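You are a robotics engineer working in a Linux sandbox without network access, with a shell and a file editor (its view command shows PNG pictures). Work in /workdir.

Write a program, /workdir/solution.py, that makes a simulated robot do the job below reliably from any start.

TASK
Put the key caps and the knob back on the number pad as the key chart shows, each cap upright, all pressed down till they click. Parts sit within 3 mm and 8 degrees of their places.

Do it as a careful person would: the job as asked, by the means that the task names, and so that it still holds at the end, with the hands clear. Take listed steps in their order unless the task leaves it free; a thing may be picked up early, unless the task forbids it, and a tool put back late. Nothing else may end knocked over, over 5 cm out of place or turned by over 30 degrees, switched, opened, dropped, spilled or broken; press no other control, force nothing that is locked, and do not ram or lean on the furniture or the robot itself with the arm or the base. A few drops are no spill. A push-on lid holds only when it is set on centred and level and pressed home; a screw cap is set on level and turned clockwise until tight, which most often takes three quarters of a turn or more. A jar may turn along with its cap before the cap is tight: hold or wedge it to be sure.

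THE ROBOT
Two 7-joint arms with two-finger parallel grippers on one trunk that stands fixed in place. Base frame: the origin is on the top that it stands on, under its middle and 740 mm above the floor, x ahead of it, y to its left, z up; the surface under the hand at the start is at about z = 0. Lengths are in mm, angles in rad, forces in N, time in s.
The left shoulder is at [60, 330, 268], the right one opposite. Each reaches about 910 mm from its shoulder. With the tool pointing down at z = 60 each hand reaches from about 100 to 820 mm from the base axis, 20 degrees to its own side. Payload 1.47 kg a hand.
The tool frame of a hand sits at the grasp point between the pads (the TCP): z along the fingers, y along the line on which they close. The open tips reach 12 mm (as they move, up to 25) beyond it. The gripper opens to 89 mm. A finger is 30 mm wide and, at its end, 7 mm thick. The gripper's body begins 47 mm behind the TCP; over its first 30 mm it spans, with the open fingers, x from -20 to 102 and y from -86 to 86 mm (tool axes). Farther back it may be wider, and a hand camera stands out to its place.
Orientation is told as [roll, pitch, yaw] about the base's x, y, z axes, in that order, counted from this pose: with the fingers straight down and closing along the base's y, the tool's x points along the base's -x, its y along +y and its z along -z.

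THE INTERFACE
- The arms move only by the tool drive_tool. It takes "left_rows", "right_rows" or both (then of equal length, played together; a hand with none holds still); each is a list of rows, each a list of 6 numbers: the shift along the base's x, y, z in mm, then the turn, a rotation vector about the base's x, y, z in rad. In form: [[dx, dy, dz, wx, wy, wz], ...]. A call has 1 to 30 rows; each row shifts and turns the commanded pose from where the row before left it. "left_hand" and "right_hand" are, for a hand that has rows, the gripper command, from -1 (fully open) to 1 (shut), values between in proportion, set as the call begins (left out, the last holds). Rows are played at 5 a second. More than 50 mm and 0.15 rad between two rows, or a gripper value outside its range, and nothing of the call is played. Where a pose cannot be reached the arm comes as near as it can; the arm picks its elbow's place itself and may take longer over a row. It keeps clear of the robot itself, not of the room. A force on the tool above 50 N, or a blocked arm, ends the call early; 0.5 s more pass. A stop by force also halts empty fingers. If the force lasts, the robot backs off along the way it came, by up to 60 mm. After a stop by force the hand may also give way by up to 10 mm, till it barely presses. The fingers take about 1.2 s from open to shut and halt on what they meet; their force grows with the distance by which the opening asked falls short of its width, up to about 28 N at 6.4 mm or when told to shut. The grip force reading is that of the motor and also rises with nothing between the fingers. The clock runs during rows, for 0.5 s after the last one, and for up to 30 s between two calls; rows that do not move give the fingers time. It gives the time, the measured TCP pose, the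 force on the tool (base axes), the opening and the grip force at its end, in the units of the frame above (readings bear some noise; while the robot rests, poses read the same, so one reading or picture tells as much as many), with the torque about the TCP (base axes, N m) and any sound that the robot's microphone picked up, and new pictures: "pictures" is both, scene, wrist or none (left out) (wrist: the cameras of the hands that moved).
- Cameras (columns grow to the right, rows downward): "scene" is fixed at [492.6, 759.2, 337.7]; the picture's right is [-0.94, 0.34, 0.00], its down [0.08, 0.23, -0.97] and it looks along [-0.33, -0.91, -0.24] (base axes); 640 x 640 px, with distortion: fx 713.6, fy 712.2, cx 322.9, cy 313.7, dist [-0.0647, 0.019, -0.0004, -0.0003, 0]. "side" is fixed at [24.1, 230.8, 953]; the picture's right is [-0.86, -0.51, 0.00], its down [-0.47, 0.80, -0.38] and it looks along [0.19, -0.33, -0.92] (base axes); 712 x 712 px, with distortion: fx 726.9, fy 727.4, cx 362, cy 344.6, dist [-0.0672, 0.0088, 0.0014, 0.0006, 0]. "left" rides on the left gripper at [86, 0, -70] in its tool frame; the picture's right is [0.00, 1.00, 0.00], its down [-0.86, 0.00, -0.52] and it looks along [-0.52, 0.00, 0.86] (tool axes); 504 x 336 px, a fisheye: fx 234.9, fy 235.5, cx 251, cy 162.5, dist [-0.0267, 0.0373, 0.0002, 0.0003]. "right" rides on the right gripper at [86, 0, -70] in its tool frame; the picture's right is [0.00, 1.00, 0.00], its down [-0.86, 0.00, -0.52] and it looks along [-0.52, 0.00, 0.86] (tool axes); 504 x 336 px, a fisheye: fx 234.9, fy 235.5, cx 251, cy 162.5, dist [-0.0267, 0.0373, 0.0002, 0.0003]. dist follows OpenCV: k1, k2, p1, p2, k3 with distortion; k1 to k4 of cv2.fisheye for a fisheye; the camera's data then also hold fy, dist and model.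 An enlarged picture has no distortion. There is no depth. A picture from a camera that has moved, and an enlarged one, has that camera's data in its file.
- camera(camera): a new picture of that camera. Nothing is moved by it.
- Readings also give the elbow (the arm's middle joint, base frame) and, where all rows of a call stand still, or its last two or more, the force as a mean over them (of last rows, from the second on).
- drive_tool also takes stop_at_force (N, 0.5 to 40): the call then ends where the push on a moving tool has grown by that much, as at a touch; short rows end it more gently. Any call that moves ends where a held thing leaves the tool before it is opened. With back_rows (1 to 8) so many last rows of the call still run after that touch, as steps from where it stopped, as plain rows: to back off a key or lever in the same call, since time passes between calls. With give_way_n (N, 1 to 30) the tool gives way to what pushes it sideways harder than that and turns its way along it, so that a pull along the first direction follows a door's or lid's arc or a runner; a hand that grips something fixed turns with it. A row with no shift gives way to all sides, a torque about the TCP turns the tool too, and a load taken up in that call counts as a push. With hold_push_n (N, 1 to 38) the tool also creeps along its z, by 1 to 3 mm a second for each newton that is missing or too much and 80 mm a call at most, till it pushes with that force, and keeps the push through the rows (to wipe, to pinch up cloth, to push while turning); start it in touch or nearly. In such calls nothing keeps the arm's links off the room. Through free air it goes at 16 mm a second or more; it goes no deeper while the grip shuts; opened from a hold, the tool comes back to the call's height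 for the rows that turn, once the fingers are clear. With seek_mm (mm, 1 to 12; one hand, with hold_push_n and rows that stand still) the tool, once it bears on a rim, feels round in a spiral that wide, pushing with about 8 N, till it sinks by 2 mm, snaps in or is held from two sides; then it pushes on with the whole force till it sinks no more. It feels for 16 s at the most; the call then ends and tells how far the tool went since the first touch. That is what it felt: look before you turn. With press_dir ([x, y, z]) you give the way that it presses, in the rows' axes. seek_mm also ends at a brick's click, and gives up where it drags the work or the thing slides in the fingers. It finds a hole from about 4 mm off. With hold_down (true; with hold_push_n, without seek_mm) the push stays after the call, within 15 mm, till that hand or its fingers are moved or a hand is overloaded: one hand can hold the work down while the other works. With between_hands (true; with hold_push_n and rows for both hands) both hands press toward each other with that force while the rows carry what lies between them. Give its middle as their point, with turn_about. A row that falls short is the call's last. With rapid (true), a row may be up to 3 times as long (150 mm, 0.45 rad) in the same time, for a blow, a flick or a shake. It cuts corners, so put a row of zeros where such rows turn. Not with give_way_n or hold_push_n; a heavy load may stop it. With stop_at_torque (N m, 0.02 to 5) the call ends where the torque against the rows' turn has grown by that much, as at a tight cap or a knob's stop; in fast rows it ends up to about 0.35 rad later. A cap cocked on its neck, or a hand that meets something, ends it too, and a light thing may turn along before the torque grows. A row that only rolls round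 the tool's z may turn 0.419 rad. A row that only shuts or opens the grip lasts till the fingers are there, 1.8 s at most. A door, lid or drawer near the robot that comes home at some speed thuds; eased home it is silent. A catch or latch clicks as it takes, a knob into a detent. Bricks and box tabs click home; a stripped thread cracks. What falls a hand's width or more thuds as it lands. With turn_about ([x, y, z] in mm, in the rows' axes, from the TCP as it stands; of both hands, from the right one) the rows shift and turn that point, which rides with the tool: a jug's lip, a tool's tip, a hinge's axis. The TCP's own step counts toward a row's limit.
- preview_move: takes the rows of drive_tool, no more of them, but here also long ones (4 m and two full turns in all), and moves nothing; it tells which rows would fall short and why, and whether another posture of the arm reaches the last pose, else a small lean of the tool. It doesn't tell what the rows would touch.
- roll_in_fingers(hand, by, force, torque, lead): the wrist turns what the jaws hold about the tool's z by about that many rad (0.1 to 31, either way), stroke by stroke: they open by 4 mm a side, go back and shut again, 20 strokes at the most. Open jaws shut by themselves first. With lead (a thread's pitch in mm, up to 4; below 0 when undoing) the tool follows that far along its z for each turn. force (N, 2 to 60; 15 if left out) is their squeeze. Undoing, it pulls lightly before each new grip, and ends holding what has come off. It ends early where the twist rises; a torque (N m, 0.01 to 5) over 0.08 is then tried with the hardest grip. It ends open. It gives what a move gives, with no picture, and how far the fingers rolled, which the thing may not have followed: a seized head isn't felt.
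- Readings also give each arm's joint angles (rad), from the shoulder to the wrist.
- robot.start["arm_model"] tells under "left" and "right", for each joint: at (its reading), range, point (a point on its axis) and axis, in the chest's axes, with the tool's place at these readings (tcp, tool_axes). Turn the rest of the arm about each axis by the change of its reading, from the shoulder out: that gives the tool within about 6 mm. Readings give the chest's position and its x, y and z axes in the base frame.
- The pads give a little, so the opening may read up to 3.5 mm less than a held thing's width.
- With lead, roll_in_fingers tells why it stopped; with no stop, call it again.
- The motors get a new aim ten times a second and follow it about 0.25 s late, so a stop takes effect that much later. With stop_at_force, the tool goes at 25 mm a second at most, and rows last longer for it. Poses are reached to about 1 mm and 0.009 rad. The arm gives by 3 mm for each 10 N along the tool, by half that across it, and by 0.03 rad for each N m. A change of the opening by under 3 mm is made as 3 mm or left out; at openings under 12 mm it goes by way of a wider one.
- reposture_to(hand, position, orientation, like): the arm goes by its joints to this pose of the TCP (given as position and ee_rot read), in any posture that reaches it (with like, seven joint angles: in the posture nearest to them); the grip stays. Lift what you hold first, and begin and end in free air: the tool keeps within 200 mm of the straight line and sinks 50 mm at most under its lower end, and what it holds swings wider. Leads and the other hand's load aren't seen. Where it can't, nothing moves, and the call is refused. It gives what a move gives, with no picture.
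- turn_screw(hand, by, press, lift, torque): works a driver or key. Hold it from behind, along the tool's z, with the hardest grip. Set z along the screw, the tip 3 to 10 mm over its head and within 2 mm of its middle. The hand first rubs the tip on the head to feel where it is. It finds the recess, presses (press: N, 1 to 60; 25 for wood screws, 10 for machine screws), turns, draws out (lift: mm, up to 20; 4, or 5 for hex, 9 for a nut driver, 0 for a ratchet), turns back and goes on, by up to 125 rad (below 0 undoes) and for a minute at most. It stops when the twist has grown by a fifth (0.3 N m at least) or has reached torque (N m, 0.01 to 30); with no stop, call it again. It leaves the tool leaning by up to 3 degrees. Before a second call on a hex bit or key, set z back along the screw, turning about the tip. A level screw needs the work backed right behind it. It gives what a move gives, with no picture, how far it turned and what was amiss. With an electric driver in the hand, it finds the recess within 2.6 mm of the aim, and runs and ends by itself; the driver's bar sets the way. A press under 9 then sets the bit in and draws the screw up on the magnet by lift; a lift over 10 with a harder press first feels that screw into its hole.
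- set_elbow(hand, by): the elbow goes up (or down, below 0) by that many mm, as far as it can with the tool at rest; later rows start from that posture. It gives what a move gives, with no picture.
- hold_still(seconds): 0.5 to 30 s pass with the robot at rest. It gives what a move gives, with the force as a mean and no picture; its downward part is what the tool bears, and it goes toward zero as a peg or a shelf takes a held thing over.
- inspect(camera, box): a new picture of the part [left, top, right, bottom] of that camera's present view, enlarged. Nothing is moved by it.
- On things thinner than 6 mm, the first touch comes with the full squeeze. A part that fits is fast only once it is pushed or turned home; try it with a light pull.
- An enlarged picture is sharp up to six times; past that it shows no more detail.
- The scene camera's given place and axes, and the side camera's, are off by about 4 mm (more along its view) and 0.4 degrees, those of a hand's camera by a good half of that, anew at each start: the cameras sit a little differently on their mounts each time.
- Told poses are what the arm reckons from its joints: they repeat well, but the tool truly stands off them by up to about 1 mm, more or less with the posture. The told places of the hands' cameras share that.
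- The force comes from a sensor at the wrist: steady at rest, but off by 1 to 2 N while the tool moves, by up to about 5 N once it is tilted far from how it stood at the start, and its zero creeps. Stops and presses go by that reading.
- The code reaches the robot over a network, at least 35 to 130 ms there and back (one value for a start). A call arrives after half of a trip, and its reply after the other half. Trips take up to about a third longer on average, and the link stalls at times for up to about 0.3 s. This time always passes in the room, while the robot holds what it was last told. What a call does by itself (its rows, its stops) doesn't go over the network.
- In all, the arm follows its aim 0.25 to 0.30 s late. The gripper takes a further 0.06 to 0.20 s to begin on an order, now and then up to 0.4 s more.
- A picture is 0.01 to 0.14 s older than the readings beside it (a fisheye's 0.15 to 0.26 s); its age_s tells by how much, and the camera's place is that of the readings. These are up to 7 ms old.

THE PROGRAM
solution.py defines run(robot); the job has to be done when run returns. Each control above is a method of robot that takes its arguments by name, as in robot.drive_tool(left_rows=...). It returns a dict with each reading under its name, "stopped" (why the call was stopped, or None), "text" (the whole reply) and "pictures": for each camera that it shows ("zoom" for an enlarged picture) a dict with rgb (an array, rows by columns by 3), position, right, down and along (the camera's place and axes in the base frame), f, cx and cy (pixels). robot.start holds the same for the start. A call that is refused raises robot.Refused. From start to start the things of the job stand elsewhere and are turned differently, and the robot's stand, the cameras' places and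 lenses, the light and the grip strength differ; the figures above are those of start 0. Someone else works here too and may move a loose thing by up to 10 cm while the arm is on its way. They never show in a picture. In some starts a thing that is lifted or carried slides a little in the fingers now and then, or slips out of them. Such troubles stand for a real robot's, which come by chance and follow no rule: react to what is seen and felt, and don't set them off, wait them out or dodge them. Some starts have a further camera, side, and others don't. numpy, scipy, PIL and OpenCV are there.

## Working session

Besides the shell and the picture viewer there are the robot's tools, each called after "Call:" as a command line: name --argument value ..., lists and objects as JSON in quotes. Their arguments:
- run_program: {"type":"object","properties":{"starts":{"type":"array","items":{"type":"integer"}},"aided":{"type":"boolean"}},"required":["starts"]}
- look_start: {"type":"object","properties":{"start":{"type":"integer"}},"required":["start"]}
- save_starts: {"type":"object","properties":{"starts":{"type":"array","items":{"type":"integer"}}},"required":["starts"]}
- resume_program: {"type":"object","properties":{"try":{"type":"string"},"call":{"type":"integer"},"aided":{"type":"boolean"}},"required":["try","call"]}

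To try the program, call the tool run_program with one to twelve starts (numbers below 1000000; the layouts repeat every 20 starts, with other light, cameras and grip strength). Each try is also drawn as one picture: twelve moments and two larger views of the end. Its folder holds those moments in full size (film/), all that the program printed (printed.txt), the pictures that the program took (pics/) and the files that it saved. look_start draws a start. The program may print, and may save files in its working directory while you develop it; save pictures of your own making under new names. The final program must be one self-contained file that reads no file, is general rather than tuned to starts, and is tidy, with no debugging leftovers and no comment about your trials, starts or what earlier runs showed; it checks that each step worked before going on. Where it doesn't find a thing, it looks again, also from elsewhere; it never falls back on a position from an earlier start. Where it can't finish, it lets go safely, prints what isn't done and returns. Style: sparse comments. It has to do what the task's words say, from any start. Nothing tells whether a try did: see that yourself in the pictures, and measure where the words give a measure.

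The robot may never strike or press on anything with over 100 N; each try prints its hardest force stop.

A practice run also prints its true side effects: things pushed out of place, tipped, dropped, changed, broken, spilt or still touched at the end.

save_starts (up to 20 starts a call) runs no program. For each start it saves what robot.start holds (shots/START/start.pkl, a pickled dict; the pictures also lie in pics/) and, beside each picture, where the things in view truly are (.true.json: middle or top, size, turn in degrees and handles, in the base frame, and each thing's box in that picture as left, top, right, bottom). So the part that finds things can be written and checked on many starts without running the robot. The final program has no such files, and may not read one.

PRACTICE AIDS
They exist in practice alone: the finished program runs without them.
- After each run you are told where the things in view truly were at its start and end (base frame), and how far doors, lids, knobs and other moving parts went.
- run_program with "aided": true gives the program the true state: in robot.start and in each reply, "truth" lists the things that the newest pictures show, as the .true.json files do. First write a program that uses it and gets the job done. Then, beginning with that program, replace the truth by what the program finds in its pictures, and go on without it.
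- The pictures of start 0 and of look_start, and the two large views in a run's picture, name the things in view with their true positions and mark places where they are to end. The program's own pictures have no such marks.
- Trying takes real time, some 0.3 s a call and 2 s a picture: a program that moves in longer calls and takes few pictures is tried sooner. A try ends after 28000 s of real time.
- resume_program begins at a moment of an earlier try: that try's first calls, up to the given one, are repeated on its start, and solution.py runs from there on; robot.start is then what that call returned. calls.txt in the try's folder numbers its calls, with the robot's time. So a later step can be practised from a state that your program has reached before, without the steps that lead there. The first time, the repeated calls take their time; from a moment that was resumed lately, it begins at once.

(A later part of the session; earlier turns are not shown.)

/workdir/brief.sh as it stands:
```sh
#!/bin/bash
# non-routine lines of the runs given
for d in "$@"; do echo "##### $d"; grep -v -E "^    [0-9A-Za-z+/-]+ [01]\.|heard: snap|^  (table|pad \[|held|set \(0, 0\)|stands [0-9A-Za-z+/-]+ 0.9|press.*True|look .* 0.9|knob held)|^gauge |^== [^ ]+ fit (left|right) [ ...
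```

Call:
run_program --starts '[0,3,7,8,9,12]'

```text
start 0: the program ran to its end; ended at 1208 s after 839 calls; force stops 0; side effects: none; picture: runs/024_start0/film.png
truly, at the start (base frame, mm): number pad middle [274.0, 2.0, 15.0], turned -90.0 degrees; volume knob middle [426.0, -72.0, 9.0], turned 124.0 degrees; key cap middle [373.0, -105.0, 7.0], turned -57.0 degrees; key cap middle [212.0, -107.0, 7.0], turned -91.0 degrees; key cap middle [313.0, 157.0, 7.0], turned 164.0 degrees; key cap middle [367.0, 191.0, 7.0], turned -114.0 degrees; key cap middle [358.0, -172.0, 7.0], turned -174.0 degrees; key cap middle [142.0, -123.0, 7.0], turned 11.0 degrees; key cap middle [275.0, 159.0, 7.0], turned 172.0 degrees; key cap middle [164.0, -8.0, 7.0], turned -62.0 degrees; long key cap middle [419.0, -154.0, 7.0], turned -93.0 degrees; key cap middle [76.0, 69.0, 7.0], turned 100.0 degrees; key cap middle [194.0, -188.0, 7.0], turned 11.0 degrees; key cap middle [241.0, 233.0, 7.0], turned -177.0 degrees; key cap middle [382.0, 22.0, 7.0], turned 172.0 degrees; key cap middle [109.0, 12.0, 7.0], turned -156.0 degrees
truly, at the end (base frame, mm): number pad middle [275.0, 3.0, 15.0], turned -90.0 degrees; volume knob middle [328.0, -25.0, 27.0], turned -16.0 degrees; key cap middle [328.0, 32.0, 25.0], turned -90.0 degrees; key cap middle [306.0, 32.0, 25.0], turned -90.0 degrees; key cap middle [306.0, 13.0, 25.0], turned -89.0 degrees; key cap middle [324.0, 13.0, 21.0], turned -88.0 degrees; key cap middle [306.0, -25.0, 25.0], turned -90.0 degrees; key cap middle [287.0, 32.0, 25.0], turned -91.0 degrees; key cap middle [287.0, 13.0, 25.0], turned -91.0 degrees; key cap middle [287.0, -6.0, 25.0], turned -91.0 degrees; long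 key cap middle [278.0, -26.0, 25.0], turned -90.0 degrees; key cap middle [268.0, 32.0, 25.0], turned -90.0 degrees; key cap middle [268.0, 13.0, 25.0], turned -91.0 degrees; key cap middle [268.0, -7.0, 25.0], turned -87.0 degrees; key cap middle [249.0, 31.0, 25.0], turned -90.0 degrees; key cap middle [249.0, 12.0, 25.0], turned -90.0 degrees
Seated: 18 not ['x']

start 3: the program ran to its end; ended at 1585 s after 1055 calls; force stops 0; side effects: none; picture: runs/024_start3/film.png
truly, at the start (base frame, mm): number pad middle [355.0, 4.0, 15.0], turned -101.0 degrees; volume knob middle [443.0, -158.0, 9.0], turned 94.0 degrees; key cap middle [346.0, -110.0, 7.0], turned -95.0 degrees; key cap middle [236.0, 2.0, 7.0], turned -75.0 degrees; key cap middle [375.0, 136.0, 7.0], turned -176.0 degrees; key cap middle [426.0, 204.0, 7.0], turned -150.0 degrees; key cap middle [234.0, -79.0, 7.0], turned -21.0 degrees; key cap middle [148.0, -123.0, 7.0], turned -17.0 degrees; key cap middle [421.0, 101.0, 7.0], turned -170.0 degrees; key cap middle [190.0, 39.0, 7.0], turned -70.0 degrees; long key cap middle [268.0, -288.0, 7.0], turned -60.0 degrees; key cap middle [102.0, 161.0, 7.0], turned 38.0 degrees; key cap middle [376.0, -167.0, 7.0], turned 31.0 degrees; key cap middle [181.0, 198.0, 7.0], turned 127.0 degrees; key cap middle [308.0, 98.0, 7.0], turned -126.0 degrees; key cap middle [307.0, 152.0, 7.0], turned 66.0 degrees
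truly, at the end (base frame, mm): number pad middle [355.0, 5.0, 15.0], turned -101.0 degrees; volume knob middle [403.0, -33.0, 27.0], turned 117.0 degrees; key cap middle [413.0, 23.0, 25.0], turned -101.0 degrees; key cap middle [392.0, 27.0, 25.0], turned -100.0 degrees; key cap middle [388.0, 9.0, 25.0], turned -101.0 degrees; key cap middle [385.0, -10.0, 25.0], turned -101.0 degrees; key cap middle [381.0, -29.0, 25.0], turned -102.0 degrees; key cap middle [373.0, 31.0, 25.0], turned -99.0 degrees; key cap middle [370.0, 12.0, 25.0], turned -100.0 degrees; key cap middle [366.0, -7.0, 25.0], turned -102.0 degrees; long key cap middle [353.0, -24.0, 25.0], turned -100.0 degrees; key cap middle [354.0, 34.0, 25.0], turned -101.0 degrees; key cap middle [351.0, 16.0, 25.0], turned -100.0 degrees; key cap middle [347.0, -3.0, 25.0], turned -101.0 degrees; key cap middle [336.0, 38.0, 25.0], turned -102.0 degrees; key cap middle [332.0, 19.0, 25.0], turned -99.0 degrees
Seated: 19 not []

start 7: the program ran to its end; ended at 1706 s after 1123 calls; force stops 0; side effects: none; picture: runs/024_start7/film.png
truly, at the start (base frame, mm): number pad middle [344.0, -20.0, 15.0], turned -79.0 degrees; volume knob middle [436.0, -184.0, 9.0], turned -162.0 degrees; key cap middle [406.0, -113.0, 7.0], turned -98.0 degrees; key cap middle [236.0, -44.0, 7.0], turned -91.0 degrees; key cap middle [457.0, 152.0, 7.0], turned -80.0 degrees; key cap middle [367.0, 246.0, 7.0], turned -97.0 degrees; key cap middle [235.0, -130.0, 7.0], turned 1.0 degrees; key cap middle [140.0, -140.0, 7.0], turned -30.0 degrees; key cap middle [358.0, 140.0, 7.0], turned -177.0 degrees; key cap middle [205.0, 17.0, 7.0], turned -67.0 degrees; long key cap middle [461.0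, -234.0, 7.0], turned -101.0 degrees; key cap middle [260.0, 255.0, 7.0], turned -89.0 degrees; key cap middle [194.0, -83.0, 7.0], turned 33.0 degrees; key cap middle [237.0, 210.0, 7.0], turned 131.0 degrees; key cap middle [385.0, 101.0, 7.0], turned -89.0 degrees; key cap middle [318.0, 111.0, 7.0], turned 137.0 degrees
truly, at the end (base frame, mm): number pad middle [343.0, -14.0, 15.0], turned -80.0 degrees; volume knob middle [400.0, -33.0, 27.0], turned 132.0 degrees; key cap middle [391.0, 24.0, 25.0], turned -81.0 degrees; key cap middle [369.0, 20.0, 25.0], turned -80.0 degrees; key cap middle [372.0, 1.0, 25.0], turned -81.0 degrees; key cap middle [375.0, -18.0, 25.0], turned -75.0 degrees; key cap middle [379.0, -36.0, 25.0], turned -80.0 degrees; key cap middle [350.0, 17.0, 25.0], turned -81.0 degrees; key cap middle [353.0, -2.0, 25.0], turned -80.0 degrees; key cap middle [357.0, -21.0, 25.0], turned -80.0 degrees; long key cap middle [350.0, -41.0, 25.0], turned -80.0 degrees; key cap middle [331.0, 14.0, 25.0], turned -81.0 degrees; key cap middle [335.0, -5.0, 25.0], turned -79.0 degrees; key cap middle [338.0, -24.0, 25.0], turned -80.0 degrees; key cap middle [313.0, 10.0, 25.0], turned -80.0 degrees; key cap middle [316.0, -8.0, 25.0], turned -80.0 degrees
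Seated: 19 not []

start 8: the program ran to its end; ended at 2720 s after 1702 calls; force stops 0; side effects: none; picture: runs/024_start8/film.png
truly, at the start (base frame, mm): number pad middle [336.0, 6.0, 15.0], turned -95.0 degrees; volume knob middle [338.0, -119.0, 9.0], turned 88.0 degrees; key cap middle [376.0, -85.0, 7.0], turned 16.0 degrees; key cap middle [262.0, -118.0, 7.0], turned -87.0 degrees; key cap middle [352.0, 140.0, 7.0], turned 149.0 degrees; key cap middle [428.0, 198.0, 7.0], turned -106.0 degrees; key cap middle [409.0, -164.0, 7.0], turned -166.0 degrees; key cap middle [288.0, -228.0, 7.0], turned -19.0 degrees; key cap middle [291.0, 146.0, 7.0], turned 177.0 degrees; key cap middle [220.0, 51.0, 7.0], turned -71.0 degrees; long key cap middle [402.0, -279.0, 7.0], turned -36.0 degrees; key cap middle [222.0, 195.0, 7.0], turned -137.0 degrees; key cap middle [310.0, -165.0, 7.0], turned -37.0 degrees; key cap middle [364.0, 225.0, 7.0], turned 122.0 degrees; key cap middle [442.0, 54.0, 7.0], turned -98.0 degrees; key cap middle [327.0, 95.0, 7.0], turned -167.0 degrees
truly, at the end (base frame, mm): number pad middle [336.0, 6.0, 15.0], turned -95.0 degrees; volume knob middle [387.0, -28.0, 27.0], turned -129.0 degrees; key cap middle [392.0, 29.0, 25.0], turned -95.0 degrees; key cap middle [370.0, 31.0, 25.0], turned -95.0 degrees; key cap middle [368.0, 12.0, 25.0], turned -95.0 degrees; key cap middle [366.0, -7.0, 25.0], turned -95.0 degrees; key cap middle [365.0, -26.0, 25.0], turned -95.0 degrees; key cap middle [351.0, 33.0, 25.0], turned -94.0 degrees; key cap middle [349.0, 14.0, 25.0], turned -94.0 degrees; key cap middle [347.0, -5.0, 25.0], turned -97.0 degrees; long key cap middle [336.0, -23.0, 25.0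], turned -94.0 degrees; key cap middle [330.0, 16.0, 25.0], turned -95.0 degrees; key cap middle [335.0, 115.0, 7.0], turned -95.0 degrees; key cap middle [328.0, -3.0, 25.0], turned -95.0 degrees; key cap middle [313.0, 36.0, 25.0], turned -94.0 degrees; key cap middle [311.0, 17.0, 25.0], turned -96.0 degrees
Seated: 17 not ['4', '5']

start 9: the program ran to its end; ended at 1139 s after 797 calls; force stops 0; side effects: none; picture: runs/024_start9/film.png
truly, at the start (base frame, mm): number pad middle [340.0, -22.0, 15.0], turned -75.0 degrees; volume knob middle [427.0, -184.0, 9.0], turned 159.0 degrees; key cap middle [341.0, -133.0, 7.0], turned -103.0 degrees; key cap middle [199.0, -69.0, 7.0], turned -43.0 degrees; key cap middle [437.0, 161.0, 7.0], turned 170.0 degrees; key cap middle [409.0, 256.0, 7.0], turned 63.0 degrees; key cap middle [258.0, -214.0, 7.0], turned -149.0 degrees; key cap middle [262.0, -168.0, 7.0], turned -35.0 degrees; key cap middle [311.0, 149.0, 7.0], turned -142.0 degrees; key cap middle [228.0, 35.0, 7.0], turned -68.0 degrees; long key cap middle [408.0, -134.0, 7.0], turned -87.0 degrees; key cap middle [154.0, 218.0, 7.0], turned 60.0 degrees; key cap middle [202.0, -180.0, 7.0], turned 14.0 degrees; key cap middle [178.0, 154.0, 7.0], turned -88.0 degrees; key cap middle [377.0, 82.0, 7.0], turned 49.0 degrees; key cap middle [238.0, 90.0, 7.0], turned -175.0 degrees
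truly, at the end (base frame, mm): number pad middle [340.0, -21.0, 15.0], turned -74.0 degrees; volume knob middle [400.0, -34.0, 27.0], turned -135.0 degrees; key cap middle [384.0, 21.0, 25.0], turned -74.0 degrees; key cap middle [363.0, 15.0, 25.0], turned -74.0 degrees; key cap middle [368.0, -3.0, 25.0], turned -75.0 degrees; key cap middle [373.0, -22.0, 25.0], turned -77.0 degrees; key cap middle [378.0, -40.0, 25.0], turned -74.0 degrees; key cap middle [345.0, 10.0, 25.0], turned -74.0 degrees; key cap middle [350.0, -8.0, 25.0], turned -73.0 degrees; key cap middle [355.0, -27.0, 25.0], turned -74.0 degrees; long key cap middle [351.0, -48.0, 25.0], turned -74.0 degrees; key cap middle [326.0, 5.0, 25.0], turned -74.0 degrees; key cap middle [331.0, -14.0, 25.0], turned -73.0 degrees; key cap middle [336.0, -32.0, 25.0], turned -74.0 degrees; key cap middle [308.0, 0.0, 25.0], turned -73.0 degrees; key cap middle [313.0, -19.0, 25.0], turned -76.0 degrees
Seated: 19 not []

start 12: the program ran to its end; ended at 1179 s after 826 calls; force stops 0; side effects: none; picture: runs/024_start12/film.png
truly, at the start (base frame, mm): number pad middle [289.0, -24.0, 15.0], turned -98.0 degrees; volume knob middle [343.0, -125.0, 9.0], turned 108.0 degrees; key cap middle [292.0, -146.0, 7.0], turned -110.0 degrees; key cap middle [144.0, -70.0, 7.0], turned -64.0 degrees; key cap middle [340.0, 165.0, 7.0], turned -165.0 degrees; key cap middle [301.0, 146.0, 7.0], turned -113.0 degrees; key cap middle [273.0, -217.0, 7.0], turned 165.0 degrees; key cap middle [137.0, -118.0, 7.0], turned -30.0 degrees; key cap middle [294.0, 187.0, 7.0], turned 177.0 degrees; key cap middle [176.0, 59.0, 7.0], turned -87.0 degrees; long key cap middle [376.0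, -235.0, 7.0], turned -86.0 degrees; key cap middle [61.0, 124.0, 7.0], turned -108.0 degrees; key cap middle [202.0, -175.0, 7.0], turned -7.0 degrees; key cap middle [288.0, 101.0, 7.0], turned -82.0 degrees; key cap middle [330.0, 71.0, 7.0], turned -39.0 degrees; key cap middle [124.0, 17.0, 7.0], turned 156.0 degrees
truly, at the end (base frame, mm): number pad middle [289.0, -22.0, 15.0], turned -99.0 degrees; volume knob middle [337.0, -59.0, 27.0], turned -96.0 degrees; key cap middle [346.0, -2.0, 25.0], turned -98.0 degrees; key cap middle [324.0, 1.0, 25.0], turned -97.0 degrees; key cap middle [321.0, -18.0, 25.0], turned -98.0 degrees; key cap middle [318.0, -37.0, 25.0], turned -99.0 degrees; key cap middle [316.0, -55.0, 25.0], turned -97.0 degrees; key cap middle [305.0, 4.0, 25.0], turned -99.0 degrees; key cap middle [302.0, -15.0, 25.0], turned -98.0 degrees; key cap middle [300.0, -34.0, 25.0], turned -99.0 degrees; long key cap middle [287.0, -51.0, 25.0], turned -99.0 degrees; key cap middle [286.0, 7.0, 25.0], turned -101.0 degrees; key cap middle [284.0, -12.0, 25.0], turned -99.0 degrees; key cap middle [281.0, -31.0, 25.0], turned -97.0 degrees; key cap middle [268.0, 10.0, 25.0], turned -99.0 degrees; key cap middle [265.0, -9.0, 25.0], turned -99.0 degrees
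Seated: 19 not []
```

```bash
cd /workdir; for s in 0 8; do W=135 ./brief.sh runs/024_start$s | grep -v -E "no view|^outline|^gauged|^chart|^read|^found|^ knob 0\.[6-9]|^ took|weak" | head -120; done
```

```text
##### runs/024_start0
pad [10, 18] [269.77 1.16 1.26 -1.56]
FAKE PAD before [-19.2 -19.2] 0
 pad? [-0.29 -1.06 1.12 0. ] 6 4
TROUBLE Esc the pad is not where it was seen [308.8 52.6 78.4] 14.8
 put down Esc 0.0 4.376 [0.51 0.39 0.18] [ 305.42 -109.58 6.83] tilt 0.181
pad [10, 18] [268.27 3.12 -0.52 -1.56]
FAKE PAD after [-19.2 0. ] 0
TROUBLE Esc it does not go onto its stem [327.7 50.4 53.9] 14.8
 put down Esc 0.0 4.468 [ 0.81 -0.12 0.33] [ 305.87 -109.97 7.15] tilt 0.256
pad [10, 18] [267.08 1.87 -1.9 -1.56]
FAKE PAD before [-19.2 -19.2] 3
 pad? [2.95 0.39 4.39 0. ] 3 2
TROUBLE x the pad is not where it was seen [286.7 11.8 80.3] 14.8
 put down x 0.0 4.254 [ 0.18 -0.51 -0.29] [ 290.12 -110.59 7.34] tilt 0.082
pad [8, 18] [269.64 1.85 0.69 -1.56]
FAKE PAD after [-19.2 19.2] 3
 pad? [-2.27 -0.1 -1.76 0. ] 3 2
TROUBLE x the pad is not where it was seen [327.6 12.1 71.9] 21.6
pad [8, 18] [269.48 2.21 -0.42 -1.56]
 shape x [275.68 2.28 25. ] 4 0.553 [325.04 12.81 20.99] tilt 89.882
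 shape x [325.04 12.81 20.99] 4 0.602 [325.77 11.95 21.53] tilt 6.412
 reads x 0.983
no plan x [325.78 13.45 21.52]
TROUBLE 9 the grip missed [165.6 -7.1 36.2] 12.1
pad [6, 18] [269.84 2.12 -0.03 -1.56]
== 4 shift right 31.849 [ 1.58 0.27 0. 1.98 -0.08 1.33 -0.15] [75.33 77.44 30.53] 18.0 880.6
 put down 4 -0.45 5.182 [ 0.21 0.1 -0.2 ] [275.12 115.12 6.48] tilt 0.344
== 2 shift right 27.066 [ 1.29 -0.11 0. 2.47 0.23 0.96 0.72] [120.32 16.87 29.43] 18.0 953.3
 put down 2 -0.25 3.366 [ 0.26 -0.17 -0.02] [245.23 114.82 6.62] tilt 0.281
 shape x [274. 3.44 25. ] 4 0.638 [324.67 13.4 20.07] tilt 0.526
 shape x [324.67 13.4 20.07] 4 0.625 [324.18 13.63 21.04] tilt 3.251
 reads x 0.993
no plan x [324.37 12.93 21.06]
 shape knob [426. -71. 14.] 4 0.803 [425.8 -70.69 8.19] tilt 1.028
 set (1.2, 0) [ 0.34 0.56 32.37] True [ 0.54 0.26 19.07] home 23.5 [ 0. -0.2 1.1]
 shape x [232. 319. 14.] 4 0.43 [213.19 310.33 13.92] tilt 143.612
 shape x [274.1 3.92 25. ] 4 0.67 [324.47 14.06 20.73] tilt 1.775
 shape x [324.47 14.06 20.73] 4 0.665 [324.3 13.73 20.94] tilt 3.208
 reads x 0.993
no plan x [323.95 13.85 20.92]
Seated: 18 not ['x']
##### runs/024_start8
pad [10, 18] [330.38 3.63 0.74 -1.66]
FAKE PAD before [19.2 0. ] 0
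 pad? [-0.07 0.51 -0. -0. ] 7 7
TROUBLE Esc the pad is not where it was seen [391.8 9.4 80. ] 14.4
 put down Esc 0.0 8.724 [ 0.09 -0.32 -0.18] [229.95 114.71 6.75] tilt 0.334
pad [10, 18] [330.05 7.21 -1.17 -1.67]
FAKE PAD after [19.2 19.2] 0
TROUBLE Esc it does not go onto its stem [408.1 8.8 52.6] 14.9
 put down Esc 0.0 9.05 [ 0.15 0.04 -0.02] [230.21 114.98 6.76] tilt 0.528
pad [10, 18] [328.71 7.57 -0.32 -1.67]
== Esc shift right 16.333 [ 1.21 0.18 0. 2.15 -0. 0.81 -0.27] [229.68 121.97 26.5 ] 18.0 169.6
 put down Esc 0.0 8.206 [ 0.35 -0.55 -0.17] [230.38 114.48 6.58] tilt 0.257
== Esc fit right 16.374 [ 1.21 0.18 0. 2.18 -0. 0.78 -0.28] 3 203.0
FAKE PAD before [19.2 0. ] 6
 set (1.2, 0) [ 0.38 1.02 24.64] True [ 0.28 2.12 22.94] home 21.61 [ 0. -0.7 0.1]
 set (-1.2, 0) [-0.12 -1.68 23.94] True [ 0.08 -1.48 22.84] home 21.61 [ 0. -0.5 -0.3]
 set (0, 1.2) [ 1.39 0.52 24.54] True [ 1.29 0.32 23.04] home 21.61 [ 0. -0.3 -0.2]
 set (0, -1.2) [-1.72 -0.28 24.54] True [-1.82 -0.08 19.94] home 21.61 [-0.1 -0.6 0. ]
 stands 2 0.49 [-3.76 -2.51 0. ] 1.583
TROUBLE 6 it does not stand on its stem [324.2 -22.9 69.3] 21.6
pad [3, 16] [328.92 7.51 -1.88 -1.67]
 shape 6 [335.09 6.92 25. ] 4 0.603 [321.55 -24.3 22.81] tilt 12.929
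 shape 6 [321.55 -24.3 22.81] 4 0.769 [321.77 -23.47 23.05] tilt 16.844
 reads 6 0.998
== 6 shift right 37.061 [ 0.86 -0.12 0. 2.44 -0. 0.83 -0.57] [320.67 -29.85 48.15] 19.267 568.4
 put down 6 -0.25 4.076 [ 0.5 0.33 -1.61] [260.48 130.38 6.96] tilt 11.632
FAKE PAD after [-25.06 16.6 ] 14
TROUBLE Num it does not go onto its stem [388.5 54.4 53.7] 14.4
 put down Num 0.0 2.975 [0.2 0.18 0.54] [365.2 145.18 7.85] tilt 0.309
pad [0, 16] [328.85 5.95 -1.39 -1.67]
TROUBLE 5 stopped in row 2 (left hand): the force on the tool changed by as much as was asked; the commanded pose now lies on the row's
 put down 5 0.0 3.74 [0.52 0.06 0.14] [335.48 115.13 7.53] tilt 0.617
pad [0, 16] [328.29 5.85 -0.64 -1.66]
TROUBLE 5 stopped in row 2 (left hand): the force on the tool changed by as much as was asked; the commanded pose now lies on the row's
 put down 5 0.0 3.649 [ 0.31 -0.1 -0.18] [335.26 114.87 7.25] tilt 0.309
pad [0, 16] [328.61 6.07 0.17 -1.66]
TROUBLE 5 stopped in row 2 (right hand): the force on the tool changed by as much as was asked; the commanded pose now lies on the row'
 put down 5 0.0 2.766 [ 0.92 -0.29 0.07] [335.98 114.76 6.65] tilt 0.324
pad [0, 16] [329.62 7.17 -1.03 -1.67]
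TROUBLE 5 stopped in row 2 (right hand): the force on the tool changed by as much as was asked; the commanded pose now lies on the row'
 put down 5 0.0 2.901 [0.59 0.35 0.17] [335.54 115.41 6.75] tilt 0.324
pad [0, 16] [328.73 6.44 -1.55 -1.67]
== 5 fit right 16.109 [ 1.02 0.32 0. 1.99 -0. 0.83 -2.02] 0 1184.5
TROUBLE 5 stopped in row 2 (right hand): the force on the tool changed by as much as was asked; the commanded pose now lies on the row'
 put down 5 0.0 2.9 [ 0.39 -0.12 -0.24] [335.4 115. 6.35] tilt 0.002
pad [0, 16] [328.59 7. -2.41 -1.67]
== 5 shift right 16.333 [ 1.01 0.31 0. 1.97 -0. 0.86 1.12] [339.61 114.63 26.5 ] 18.0 1229.2
 put down 5 0.0 2.583 [ 0.01 1.05 -0.05] [334.96 116.02 6.55] tilt 0.001
== 5 shift left 19.333 [ 0.65 -0.22 0. 2.61 -0. 0.75 0.52] [340.61 117.28 26.5 ] 18.0 1087.7
 put down 5 0.0 2.603 [ 0.45 -0.24 -0.24] [335.4 114.71 7.18] tilt 0.462
== 5 fit left 16.332 [ 0.66 -0.2 0. 2.63 -0. 0.71 0.52] 2 1300.5
TROUBLE 5 stopped in row 2 (left hand): the force on the tool changed by as much as was asked; the commanded pose now lies on the row's
 put down 5 0.0 2.801 [0.47 0.03 0.25] [335.36 115.1 7.65] tilt 0.528
pad [0, 16] [329.89 6.48 -1.64 -1.66]
== 5 fit left 24.318 [ 0.66 -0.2 0. 2.64 -0. 0.71 0.57] 2 1343.0
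TROUBLE 5 stopped in row 2 (left hand): the force on the tool changed by as much as was asked; the commanded pose now lies on the row's
 put down 5 0.0 2.89 [-0.13 -0.32 -0.42] [334.92 114.68 6.95] tilt 0.001
pad [0, 16] [329.81 6.19 -0.89 -1.67]
== 5 shift left 24.333 [ 0.66 -0.24 0. 2.62 -0. 0.75 -1. ] [335.5 115.66 26.5 ] 18.0 1388.9
 put down 5 0.0 2.571 [-0.16 0.01 0.07] [334.83 114.91 7.45] tilt 0.458
== 5 fit right 27.11 [ 1.02 0.32 0. 1.99 -0. 0.83 -2.02] 0 1269.5
TROUBLE 5 stopped in row 2 (right hand): the force on the tool changed by as much as was asked; the commanded pose now lies on the row'
 put down 5 0.0 2.844 [ 0.59 -0.02 -0.29] [335.6 115.04 6.27] tilt 0.0
pad [0, 16] [328.32 6.41 -1.73 -1.67]
== 5 shift right 24.333 [ 1.02 0.3 0. 1.98 -0. 0.86 -2.01] [333.81 115.31 26.5 ] 18.0 1471.0
 put down 5 0.0 2.781 [ 0.29 0.02 -0.23] [335.29 115.06 6.35] tilt 0.256
== 5 fit left 32.319 [ 0.66 -0.2 0. 2.63 -0. 0.71 0.55] 2 1546.7
TROUBLE 5 stopped in row 2 (left hand): the force on the tool changed by as much as was asked; the commanded pose now lies on the row's
 put down 5 0.0 2.953 [ 0.45 -0.88 0.08] [335.46 114.18 7.37] tilt 0.162
pad [0, 16] [328.9 6.21 -0.46 -1.66]
== 5 shift left 32.333 [ 0.66 -0.23 0. 2.62 -0. 0.75 0.57] [335.99 115.35 26.5 ] 18.0 1598.2
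 put down 5 0.0 2.521 [ 0.28 -0.51 0.27] [335.29 114.59 7.58] tilt 0.458
== 5 fit right 35.107 [ 1.02 0.32 0. 1.99 -0. 0.83 -2.03] 0 1504.3
TROUBLE 5 stopped in row 2 (right hand): the force on the tool changed by as much as was asked; the commanded pose now lies on the row'
 put down 5 0.0 2.858 [-0.17 -0.13 -0.24] [334.88 114.87 6.31] tilt 0.058
pad [0, 16] [328.76 6.46 -1.32 -1.67]
== 5 shift right 32.333 [ 1.03 0.31 0. 1.96 -0. 0.87 -0.44] [333.48 120.84 26.5 ] 18.0 1679.3
 put down 5 0.0 2.602 [-0.24 0.39 -0.12] [334.73 115.44 6.45] tilt 0.0
== 5 fit right 40.113 [ 1.02 0.32 0. 1.99 -0. 0.83 -2.01] 0 1713.7
TROUBLE 5 stopped in row 2 (right hand): the force on the tool changed by as much as was asked; the commanded pose now lies on the row'
 put down 5 0.0 2.846 [ 0.51 -0.27 0.04] [335.51 114.73 6.65] tilt 0.286
pad [0, 16] [328.91 5.97 -1.51 -1.67]
== 5 shift right 40.333 [ 1.02 0.3 0. 1.98 -0. 0.86 -0.44] [333.66 115.93 26.5 ] 18.0 1766.5
 put down 5 0.0 2.679 [-0.71 -0.01 -0.14] [334.3 115.07 6.45] tilt 0.362
== 5 fit left 43.32 [ 0.66 -0.21 0. 2.64 -0. 0.71 0.55] 2 1637.2
TROUBLE 5 stopped in row 2 (left hand): the force on the tool changed by as much as was asked; the commanded pose now lies on the row's
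 put down 5 0.0 2.897 [ 0.26 0.35 -0.19] [335.26 115.35 7.07] tilt 0.001
pad [0, 16] [329.74 5.73 -1.32 -1.66]
== 5 shift left 40.333 [ 0.67 -0.22 0. 2.61 -0. 0.75 -0.99] [335.62 109.98 26.5 ] 18.0 1856.7
 put down 5 0.0 2.531 [ 0.22 -0.16 -0.26] [335.22 114.84 7.05] tilt 0.206
== 5 fit left 48.306 [ 0.66 -0.2 0. 2.63 -0. 0.71 0.57] 2 1889.6
TROUBLE 5 stopped in row 2 (left hand): the force on the tool changed by as much as was asked; the commanded pose now lies on the row's
 put down 5 0.0 3.037 [ 0.09 -0.72 -0.17] [335.19 114.39 7.16] tilt 0.128
pad [0, 16] [329.4 5.97 -0.74 -1.66]
== 5 shift left 48.333 [ 0.65 -0.24 0. 2.63 -0. 0.75 2.14] [336.49 120.29 26.5 ] 18.0 1935.3
 put down 5 0.0 2.576 [ 0.4 -0.29 0.35] [335.46 114.67 7.65] tilt 0.286
== 5 fit right 51.11 [ 1.02 0.32 0. 1.99 -0. 0.83 -2.04] 0 1804.7
TROUBLE 5 stopped in row 2 (right hand): the force on the tool changed by as much as was asked; the commanded pose now lies on the row'
 put down 5 0.0 2.854 [ 0.78 0.22 -0.31] [335.78 115.16 6.25] tilt 0.0
pad [0, 16] [328.47 6.35 -1.9 -1.66]
== 5 shift right 54.307 [0.94 0.38 0. 1.84 0.25 1.06 0.91] [332.72 115.3 29.43] 18.0 2023.3
 put down 5 -0.25 2.581 [-0.09 0.64 -0. ] [334.91 115.68 6.55] tilt 0.111
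 shape knob [ 336. -117. 14.] 4 0.833 [ 337.85 -118.74 8.16] tilt 0.737
 stands 4 0.613 [-1.39 -1.24 0. ] 0.59
DOUBT 4
 stands / 0.583 [1.88 4.01 0. ] 2.732
 stands 1 0.566 [-3.24 -3.38 0. ] 2.973
 stands 4 0.504 [-3.97 -3.54 0. ] 0.754
 stands 7 0.694 [ 0.93 -4.12 0. ] 1.306
 shape 4 [334.93 6.4 25. ] 4 0.527 [330.27 16.27 22.65] tilt 92.278
 shape 4 [330.27 16.27 22.65] 4 0.514 [331.61 18.76 26.59] tilt 87.831
 shape 4 [334.93 6.4 25. ] 4 0.478 [329.14 16.25 24.38] tilt 89.813
 shape 4 [329.14 16.25 24.38] 4 0.689 [330.21 16.32 24.74] tilt 1.698
 reads 4 0.993
no plan 4 [330.45 17.13 24.76]
== 5 fit right 56.12 [ 1.02 0.32 0. 1.99 -0. 0.83 -2.03] 0 2229.4
TROUBLE 5 stopped in row 2 (right hand): the force on the tool changed by as much as was asked; the commanded pose now lies on the row'
 put down 5 0.0 2.835 [ 0.57 -0.56 -0.23] [335.56 114.38 6.35] tilt 0.287
pad [0, 17] [328.86 6.35 -1.32 -1.67]
```

```bash
cd /workdir && for s in 3 7 9 12; do W=125 ./brief.sh runs/024_start$s | grep -v -E "no view|^outline|^pad \[|^gauged|^chart|^read|^found|^ knob 0\.[6-9]|^ took|weak"; done
```

```text
##### runs/024_start3
FAKE PAD before [-19.2 -19.2] 0
 pad? [ 0.08 -0.83 -0.06 0. ] 7 7
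TROUBLE Esc the pad is not where it was seen [400.9 43.4 79.6] 14.3
 put down Esc 0.0 4.32 [-0.48 0.45 -0.2 ] [319.45 -94.63 7.13] tilt 0.413
FAKE PAD after [ 13.6 -11.7] 2
 set (1.2, 0) [ 0.25 0.16 25.15] True [ 1.45 0.16 23.25] home 21.713 [0.5 0.4 0.2]
 set (-1.2, 0) [-1.45 0.26 24.15] True [-0.35 0.26 23.25] home 21.713 [0.4 0.5 0.1]
 set (0, 1.2) [-0.3 -1.69 24.15] True [-0.1 -1.08 23.15] home 21.713 [ 0.2 0.3 -0.1]
 set (0, -1.2) [ 0.43 1.72 24.85] True [ 0.33 1.92 23.45] home 21.713 [ 0.3 0.4 -0.2]
 set (2.3, 0) [ 2.08 -0.36 23.95] True [ 2.01 -0.35 23.25] home 21.713 [0.5 0.5 0. ]
 set (-2.3, 0) [-3. 0.14 24.34] True [-2.6 0.44 23.24] home 21.713 [ 0.3 0.5 -0.1]
TROUBLE / it does not go onto its stem [372. -3.4 59.1] 14.8
 put down / 0.0 3.678 [0.26 0.41 0.02] [ 305.34 -109.64 7.26] tilt 0.462
FAKE PAD after [-19.2 19.2] 9
TROUBLE 6 stopped in row 2 (right hand): the force on the tool changed by as much as was asked; the commanded pose now lies o
 put down 6 0.0 3.706 [ 0.23 -0.28 -0.1 ] [380.17 129.7 7.13] tilt 0.472
 ['stopped in row 7 (right hand): the held thing left the tool; the commanded pose is now the measured one'] [349.3 -3.2 80.1
TROUBLE 6 it slipped out of the fingers [349.3 -3.2 80.1] 12.3
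 shape 6 [481. 32. 14.] 4 0.763 [480.74 30.71 7.42] tilt 94.949
== 6 shift right 68.779 [ 0.31 0.42 0.45 1.86 -0.22 0.92 -2.42] [474.8 29.82 26.5 ] 19.087 689.4
 put down 6 0.0 5.846 [-0.25 1.06 -2.11] [ 349.71 -108.93 7.7 ] tilt 94.89
 shape 6 [ 349. -107. 14.] 4 0.737 [ 349.88 -107.1 7.88] tilt 95.783
== 6 shift left 28.496 [ 1.08 0.43 0. 1.76 -0.21 1.13 -0.76] [ 346.1 -116.91 29.43] 18.144 69.8
 put down 6 1.0 5.528 [-0.47 -0.89 0.01] [289.59 -95.94 10.06] tilt 24.336
 ['stopped in row 11 (left hand): the held thing left the tool; the commanded pose is now the measured one'] [333.3 4.1 79.9]
TROUBLE 7 it slipped out of the fingers [333.3 4.1 79.9] 12.3
 shape 7 [354.88 3.48 25. ] 4 0.718 [293.54 -9.17 23.95] tilt 81.758
 shape 7 [293.54 -9.17 23.95] 4 0.653 [294.35 -9.87 22.95] tilt 79.651
== 7 shift left 28.4 [ 0.96 -0.05 0. 2.36 -0. 0.83 0.34] [299.23 -13.37 48.55] 18.13 908.9
 put down 7 1.0 7.123 [ 0.14 -0.21 -0.57] [ 365.26 -155.22 9.27] tilt 22.642
== 7 fit left 10.17 [ 1.01 0.46 0. 1.77 -0. 0.91 0.41] 3 949.6
FAKE PAD before [ 19.2 -19.2] 13
 pad? [0.19 0.18 0. 0. ] 1 1
TROUBLE 3 the pad is not where it was seen [304.6 -16.5 80. ] 14.3
 put down 3 0.0 4.266 [ 0.43 -0. 0.48] [ 305.43 -125. 7.45] tilt 0.114
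 ['stopped in row 6 (right hand): the held thing left the tool; the commanded pose is now the measured one'] [237.9 89.7 80.6
TROUBLE Del it slipped out of the fingers [237.9 89.7 80.6] 12.3
 shape Del [283. 108. 14.] 4 0.747 [282.85 106.94 7.1 ] tilt 179.613
== Del shift right 57.719 [ 1.22 0.52 0. 1.62 -0.23 1.4 -0.46] [280.27 120.36 30.53] 18.0 1324.7
 ['heard: thud', 'stopped in row 5 (right hand): the held thing left the tool; the commanded pose is now the measured one'] [
TROUBLE Del it slipped out of the fingers [280.3 120.7 60.7] 7.3
 shape Del [357.1 5.4 25. ] 4 0.307 [403.51 -31.76 20.72] tilt 177.48
 shape Del [ 254. -261. 14.] 4 0.635 [ 251.48 -260.66 6.63] tilt 97.191
== Del shift left 28.807 [1.19 0.49 0. 1.73 0.29 0.8 1.99] [ 257.19 -251.83 29.43] 18.188 1419.6
 put down Del 1.0 16.281 [ 0.23 -0.27 6.47] [ 275.23 -125.25 16.65] tilt 25.629
 shape knob [ 441. -159. 14.] 4 0.786 [ 442.51 -158.44 7.69] tilt 0.792
Seated: 19 not []
##### runs/024_start7
FAKE PAD before [ 19.2 -19.2] 0
 pad? [-5.26 -2.39 -3.88 -0. ] 3 3
TROUBLE Esc the pad is not where it was seen [374.9 -2.9 79.8] 14.3
 put down Esc 0.0 4.722 [-0.29 0.59 -0. ] [259.85 70.62 7.26] tilt 0.287
FAKE PAD after [ 19.2 -19.2] 0
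 set (1.2, 0) [ 0.46 -0.4 25.03] True [ 0.66 -0.6 22.93] home 21.3 [-0.4 -0.1 0.5]
 set (-1.2, 0) [-1.15 1.37 25.25] True [-1.02 1.35 22.95] home 21.3 [-0.2 -0.3 0.3]
 set (0, 1.2) [-0.64 -0.2 24.93] True [-0.54 -0.3 22.93] home 21.3 [-0.3 -0.1 0.3]
 set (0, -1.2) [ 1.35 0.67 24.45] True [ 1.28 0.55 23.05] home 21.3 [-0.3 -0.2 0.4]
 set (2.3, 0) [ 0.32 -1.44 24.54] True [ 0.52 -1.64 22.84] home 21.3 [-0.1 -0.2 0.4]
 set (-2.3, 0) [-1.28 1.86 24.74] True [-0.88 1.96 22.74] home 21.3 [-0.1 0.3 -0.2]
TROUBLE Esc it does not go onto its stem [376. -2.4 59.4] 14.3
 put down Esc 0.0 5.078 [ 0.32 0.85 -0.18] [245.32 85.76 7.15] tilt 0.236
TROUBLE Num the grip missed [235.3 -44.2 36.4] 12.1
FAKE PAD before [-19.2 -19.2] 6
 pad? [ 1.56 0.22 3.41 -0.01] 3 3
TROUBLE 8 the pad is not where it was seen [333.3 9.3 79.9] 14.9
 put down 8 0.0 4.95 [ 0.61 0.07 -0.07] [ 275.77 -139.98 7.14] tilt 0.61
 ['stopped in row 8 (left hand): the held thing left the tool; the commanded pose is now the measured one'] [356. -6.8 80.2]
TROUBLE 8 it slipped out of the fingers [356. -6.8 80.2] 9.6
 shape 8 [344.62 -18.77 25. ] 4 0.757 [345.37 -10.54 25.65] tilt 138.42
 shape 8 [345.37 -10.54 25.65] 4 0.726 [345.72 -10.63 25.26] tilt 137.689
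== 8 shift left 79.901 [ 0.9 0.03 0. 2.26 -0. 0.85 -1.46] [337.94 -18.4 48.7 ] 24.074 587.3
 put down 8 0.75 4.571 [-0.53 0.53 -6.19] [ 274.37 -139.36 6.69] tilt 99.359
 shape 8 [ 276. -138. 14.] 4 0.735 [ 276.92 -138.15 8.03] tilt 95.007
== 8 shift left 33.371 [ 1.24 0.36 0. 1.87 -0.26 1.04 -0.96] [ 269.55 -145.66 29.43] 18.129 642.9
 put down 8 1.0 5.288 [-0.12 -0.22 -1.03] [ 274.86 -140.29 9.21] tilt 23.387
== 8 fit left 18.645 [ 1.14 0.3 0. 2.02 -0. 0.82 1.42] 0 679.1
 ['stopped in row 9 (left hand): the held thing left the tool; the commanded pose is now the measured one'] [300.5 -99.5 79.8
TROUBLE 8 it slipped out of the fingers [300.5 -99.5 79.8] 11.5
 shape 8 [ 285. -100. 14.] 4 0.731 [285.23 -98.49 8.32] tilt 92.839
== 8 shift right 38.305 [ 0.79 -0.15 0. 2.49 0.02 1.06 0.06] [284.39 -99.22 31.96] 18.018 216.9
 put down 8 1.0 8.589 [-0.22 0.09 -0.33] [319.72 190.08 19.34] tilt 20.99
FAKE PAD after [ 0. -19.2] 9
 pad? [ 0.39 -0.18 0.08 -0. ] 2 2
TROUBLE 6 the pad is not where it was seen [321.1 -34.6 69.3] 21.7
 shape 6 [342.86 -18.01 25. ] 4 0.759 [319.58 -32.66 27.39] tilt 0.233
 shape 6 [319.58 -32.66 27.39] 4 0.718 [319.23 -32.36 25.91] tilt 1.206
 reads 6 0.998
== 6 shift right 22.662 [ 0.86 -0.15 0. 2.46 0. 0.83 0.63] [312.93 -33.47 48.86] 18.001 991.3
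 ['stopped in row 4 (right hand): the held thing left the tool; the commanded pose is now the measured one'] [225.1 67. 52. ]
TROUBLE 6 it slipped out of the fingers [225.1 67. 52. ] 6.5
 ['stopped in row 20 (right hand): the held thing left the tool; the commanded pose is now the measured one'] [319.2 -31.3 79
TROUBLE 3 it slipped out of the fingers [319.2 -31.3 79.9] 12.4
 shape 3 [341.66 -17.94 25. ] 4 0.76 [312.14 -35.21 26.44] tilt 43.433
 shape 3 [312.14 -35.21 26.44] 4 0.76 [311.36 -34.62 25.61] tilt 44.948
== 3 shift left 71.518 [ 0.76 0.04 0. 2.29 0.64 0.93 -2.01] [310.96 -35.03 52.4 ] 24.049 742.5
 put down 3 1.0 7.74 [-0.54 -0.24 -1.05] [ 364.39 -125.32 10.94] tilt 25.459
 ['stopped in row 6 (left hand): the held thing left the tool; the commanded pose is now the measured one'] [318.7 -32.8 79.5
TROUBLE 3 it slipped out of the fingers [318.7 -32.8 79.5] 9.9
 shape 3 [ 368. -121. 14.] 4 0.708 [ 369.12 -119.86 8.13] tilt 95.64
== 3 shift right 29.246 [ 0.48 -0.22 0. 2.63 0.38 0.68 1.65] [ 370.27 -130.31 29.43] 18.467 1221.3
 put down 3 1.0 8.558 [ 1.3 -0.4 -0.57] [381.33 144.54 9.85] tilt 23.681
== 3 fit right 10.531 [ 0.97 0.47 0. 1.77 0. 0.91 -1.77] 2 1343.9
== 0 shift left 31.651 [ 1.36 0.43 0. 1.78 -0. 0.93 2.03] [ 180.78 -223.61 26.5 ] 18.0 1553.5
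 put down 0 0.0 3.932 [ 1.27 -0.2 0.08] [276.24 84.73 7.3 ] tilt 0.344
 shape knob [ 436. -185. 14.] 4 0.804 [ 436.87 -183.85 8.24] tilt 0.628
Seated: 19 not []
##### runs/024_start9
FAKE PAD before [19.2 0. ] 0
 pad? [-0.63 0.01 -0.54 -0. ] 9 9
TROUBLE Esc the pad is not where it was seen [389.1 2.2 80.1] 14.4
 put down Esc 0.0 4.988 [ 0.86 0.46 -0.16] [ 335.85 -169.49 7.33] tilt 0.417
FAKE PAD after [-19.2 -19.2] 0
TROUBLE Esc it does not go onto its stem [360.6 33.6 53.8] 14.4
 put down Esc 0.0 5.722 [ 0.82 0.51 -0.11] [245.99 190.43 7.34] tilt 0.447
== Esc shift right 16.333 [ 1.24 0.41 0. 1.82 0. 0.91 -0.59] [243.91 197.91 26.5 ] 18.0 172.1
 put down Esc 0.0 5.833 [-0.23 0.38 0.04] [ 334.83 -154.57 7.51] tilt 0.414
FAKE PAD before [15.05 -2.29] 7
 pad? [ 3.91 -3.3 0.14 0. ] 4 4
TROUBLE 9 the pad is not where it was seen [357.4 -42.7 79.8] 14.7
 put down 9 0.0 3.2 [ 0.87 0.23 -0.22] [ 320.97 -154.8 7.24] tilt 0.287
FAKE PAD after [-1.45 25.42] 10
TROUBLE 3 stopped in row 2 (left hand): the force on the tool changed by as much as was asked; the commanded pose now lies on
 put down 3 0.0 3.642 [ 0.57 -0.2 -0.07] [ 320.68 -140.17 7.44] tilt 0.229
== Del fit left 10.828 [ 1.38 -0.37 0. 2.78 -0. 0.73 1.69] 1 723.5
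TROUBLE + the grip missed [ 408.7 -133.6 36.9] 12.0
== + shift left 16.333 [ 1.04 0.26 0. 2.04 -0. 0.84 -0.56] [ 318.29 -108.67 25.71] 37.2 785.9
 put down + 0.0 2.95 [0.1 0.71 0.04] [ 320.08 -139.39 7.59] tilt 0.516
== 4 fit right 11.978 [1.4 0.42 0. 1.83 0. 0.89 1.94] 0 211.9
 shape knob [ 426. -183. 14.] 4 0.82 [ 426.94 -183.44 8.37] tilt 0.617
Seated: 19 not []
##### runs/024_start12
FAKE PAD before [ 19.2 -19.2] 0
 pad? [ 0.15 -0.12 -0.42 0. ] 5 4
TROUBLE / the pad is not where it was seen [299.9 -35.8 80.6] 14.7
 put down / 0.0 10.013 [-0.31 0.11 -0.02] [229.82 190.24 7.75] tilt 0.513
FAKE PAD after [-15.15 -4.02] 2
 set (1.2, 0) [ 0.34 1.34 24.99] True [ 0.34 1.24 23.09] home 21.3 [0.1 0. 0.2]
 set (-1.2, 0) [-0.16 -0.6 23.9 ] True [ 0.04 -0.3 23. ] home 21.3 [ 0. -0.2 0.6]
 set (0, 1.2) [ 0.54 0.48 23.59] True [ 0.74 0.78 22.79] home 21.3 [ 0.3 -0.2 0.4]
 set (0, -1.2) [-1.76 0.28 24.49] True [-1.46 0.58 23.09] home 21.3 [ 0.1 -0.3 0.5]
 set (2.3, 0) [ 0.63 1.77 24.38] True [ 0.74 1.84 22.88] home 21.3 [ 0.2 -0.3 0.4]
 set (-2.3, 0) [ 0.04 -2.92 24.39] True [ 0.34 -2.32 23.09] home 21.3 [ 0. -0.1 0.4]
TROUBLE 8 it does not go onto its stem [301.4 -2.8 60.1] 14.4
 put down 8 0.0 5.05 [ 0.53 -0.05 -0. ] [290.53 174.92 7.74] tilt 0.207
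FAKE PAD after [ 0. -19.2] 14
 set (1.2, 0) [ 1.47 0.59 24.43] True [ 1.16 0.32 22.73] home 21.384 [ 0.6 -0.1 0.5]
 set (-1.2, 0) [-0.86 0.7 24.92] True [-0.96 0.4 22.52] home 21.384 [0.7 0.2 0.4]
 set (0, 1.2) [-0.46 -1.3 24.22] True [-0.26 -1.4 22.32] home 21.384 [0.6 0.2 0.4]
 set (0, -1.2) [ 0.77 1.66 24.51] True [ 0.87 1.06 22.51] home 21.384 [0.5 0.2 0.4]
 set (2.3, 0) [ 1.94 0.7 25.02] True [ 2.04 0.3 22.42] home 21.384 [0.6 0.1 0.5]
 set (-2.3, 0) [-1.76 -0.2 24.82] True [-2.37 -0.77 20.11] home 21.384 [ 0.2 -2.2 -0.7]
 pad? [0.33 0.35 0. 0. ] 1 1
TROUBLE Enter the pad is not where it was seen [230.4 -44.1 71.3] 21.6
 shape Enter [289.14 -22.32 25. ] 4 0.569 [226.22 -43.78 21.82] tilt 155.238
 shape Enter [226.22 -43.78 21.82] 4 0.652 [226.04 -45.07 22.86] tilt 159.127
== Enter shift left 64.031 [ 1.25 0.05 0. 2.23 -0.22 1.04 -0.73] [223.76 -48.88 45.67] 39.885 849.0
 put down Enter 1.0 6.133 [0.57 0.16 1.66] [ 230.55 -169.91 15.61] tilt 96.953
== 2 fit left 11.326 [ 1.37 -0.32 0. 2.74 0. 0.72 0.95] 3 921.2
== 4 fit right 23.62 [ 0.68 0.2 0.9 2.25 -0.23 0.78 -1.09] 0 504.8
 shape knob [ 343. -125. 14.] 4 0.828 [ 343.38 -125.01 8.61] tilt 2.512
FAKE PAD before [-19.2 -19.2] 18
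 pad? [0. 0. 0. 0.] 0 0
TROUBLE knob the pad is not where it was seen [320.7 -35.9 80.2] 15.9
 put down knob 0.0 3.156 [-0.75 -0.41 0.18] [ 319.27 -140.26 9.89] tilt 0.462
 shape knob [ 319. -141. 14.] 4 0.766 [ 319.43 -139.99 8.6 ] tilt 4.204
Seated: 19 not []
```

```bash
cd /workdir && grep -c "no plan" runs/0[12]*/log.txt | grep -v ":0"; echo; grep -h -E "TROUBLE.*(slipped|forced)" runs/01[78]*/log.txt runs/02*/log.txt | wc -l; echo on pad; grep -h -E "^== \S+ shift" runs/01[78]*/log.txt runs/02*/log.txt | python3 -c "
import sys,re
for l in sys.stdin:
    p=[float(x) for x in re.findall(r'\[(.*?)\]',l)[1].split()]
    if p[2]>40: print(l.split()[1],l.split()[4],p[2],end=' | ')
"; echo; grep -A8 "FAKE PAD before \[19.2  0. \] 6" runs/024_start8/log.txt | cut -c1-150; cp $(ls runs/024_start0/pics/*_zoom.png | tail -1) tmp/v.png; ls runs/024_start0/pics | tail -12
```

```text
runs/017_start5/log.txt:1
runs/024_start0/log.txt:3
runs/024_start8/log.txt:1

102
on pad
7 47.037 48.53 | 7 44.514 47.47 | / 30.87 45.1 | 4 22.83 48.05 | Enter 70.652 41.98 | 5 124.667 57.33 | 2 137.142 58.57 | 2 93.757 58.59 | 1 23.295 45.31 | 3 63.924 48.82 | Enter 64.031 45.67 | 7 28.4 48.55 | 8 79.901 48.7 | 6 22.662 48.86 | 3 71.518 52.4 | 6 37.061 48.15 | 
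FAKE PAD before [19.2  0. ] 6
  pad [ 0.52 -0.61  0.    0.01] free z 0.149 -95.159 4 4
  held 4 0.969 [ 0.46 -1.13 -0.  ] gap 14.4
  set (0, 0) [-0.49  0.01 25.14] True [-0.49  0.21 20.44] home 21.3 [ 0.2 -0.2  0.4]
  pad [-0.29  0.35  0.    0.  ] free z 1.515 -95.039 3 3
  stands 4 0.984 [-0.22 -0.24  0.  ] 0.083
    ['heard: snap'] [330.9  17.7  55.5]
  press 1.15 -0.25 [-1.7 -3.1 10.1] True
== 6 fit right 3.89 [ 1.07  0.66  0.    1.46 -0.    1.03  2.09] 3 470.2
890_zoom.json
890_zoom.png
892_zoom.json
892_zoom.png
894_zoom.json
894_zoom.png
896_zoom.json
896_zoom.png
898_zoom.json
898_zoom.png
900_zoom.json
900_zoom.png
```

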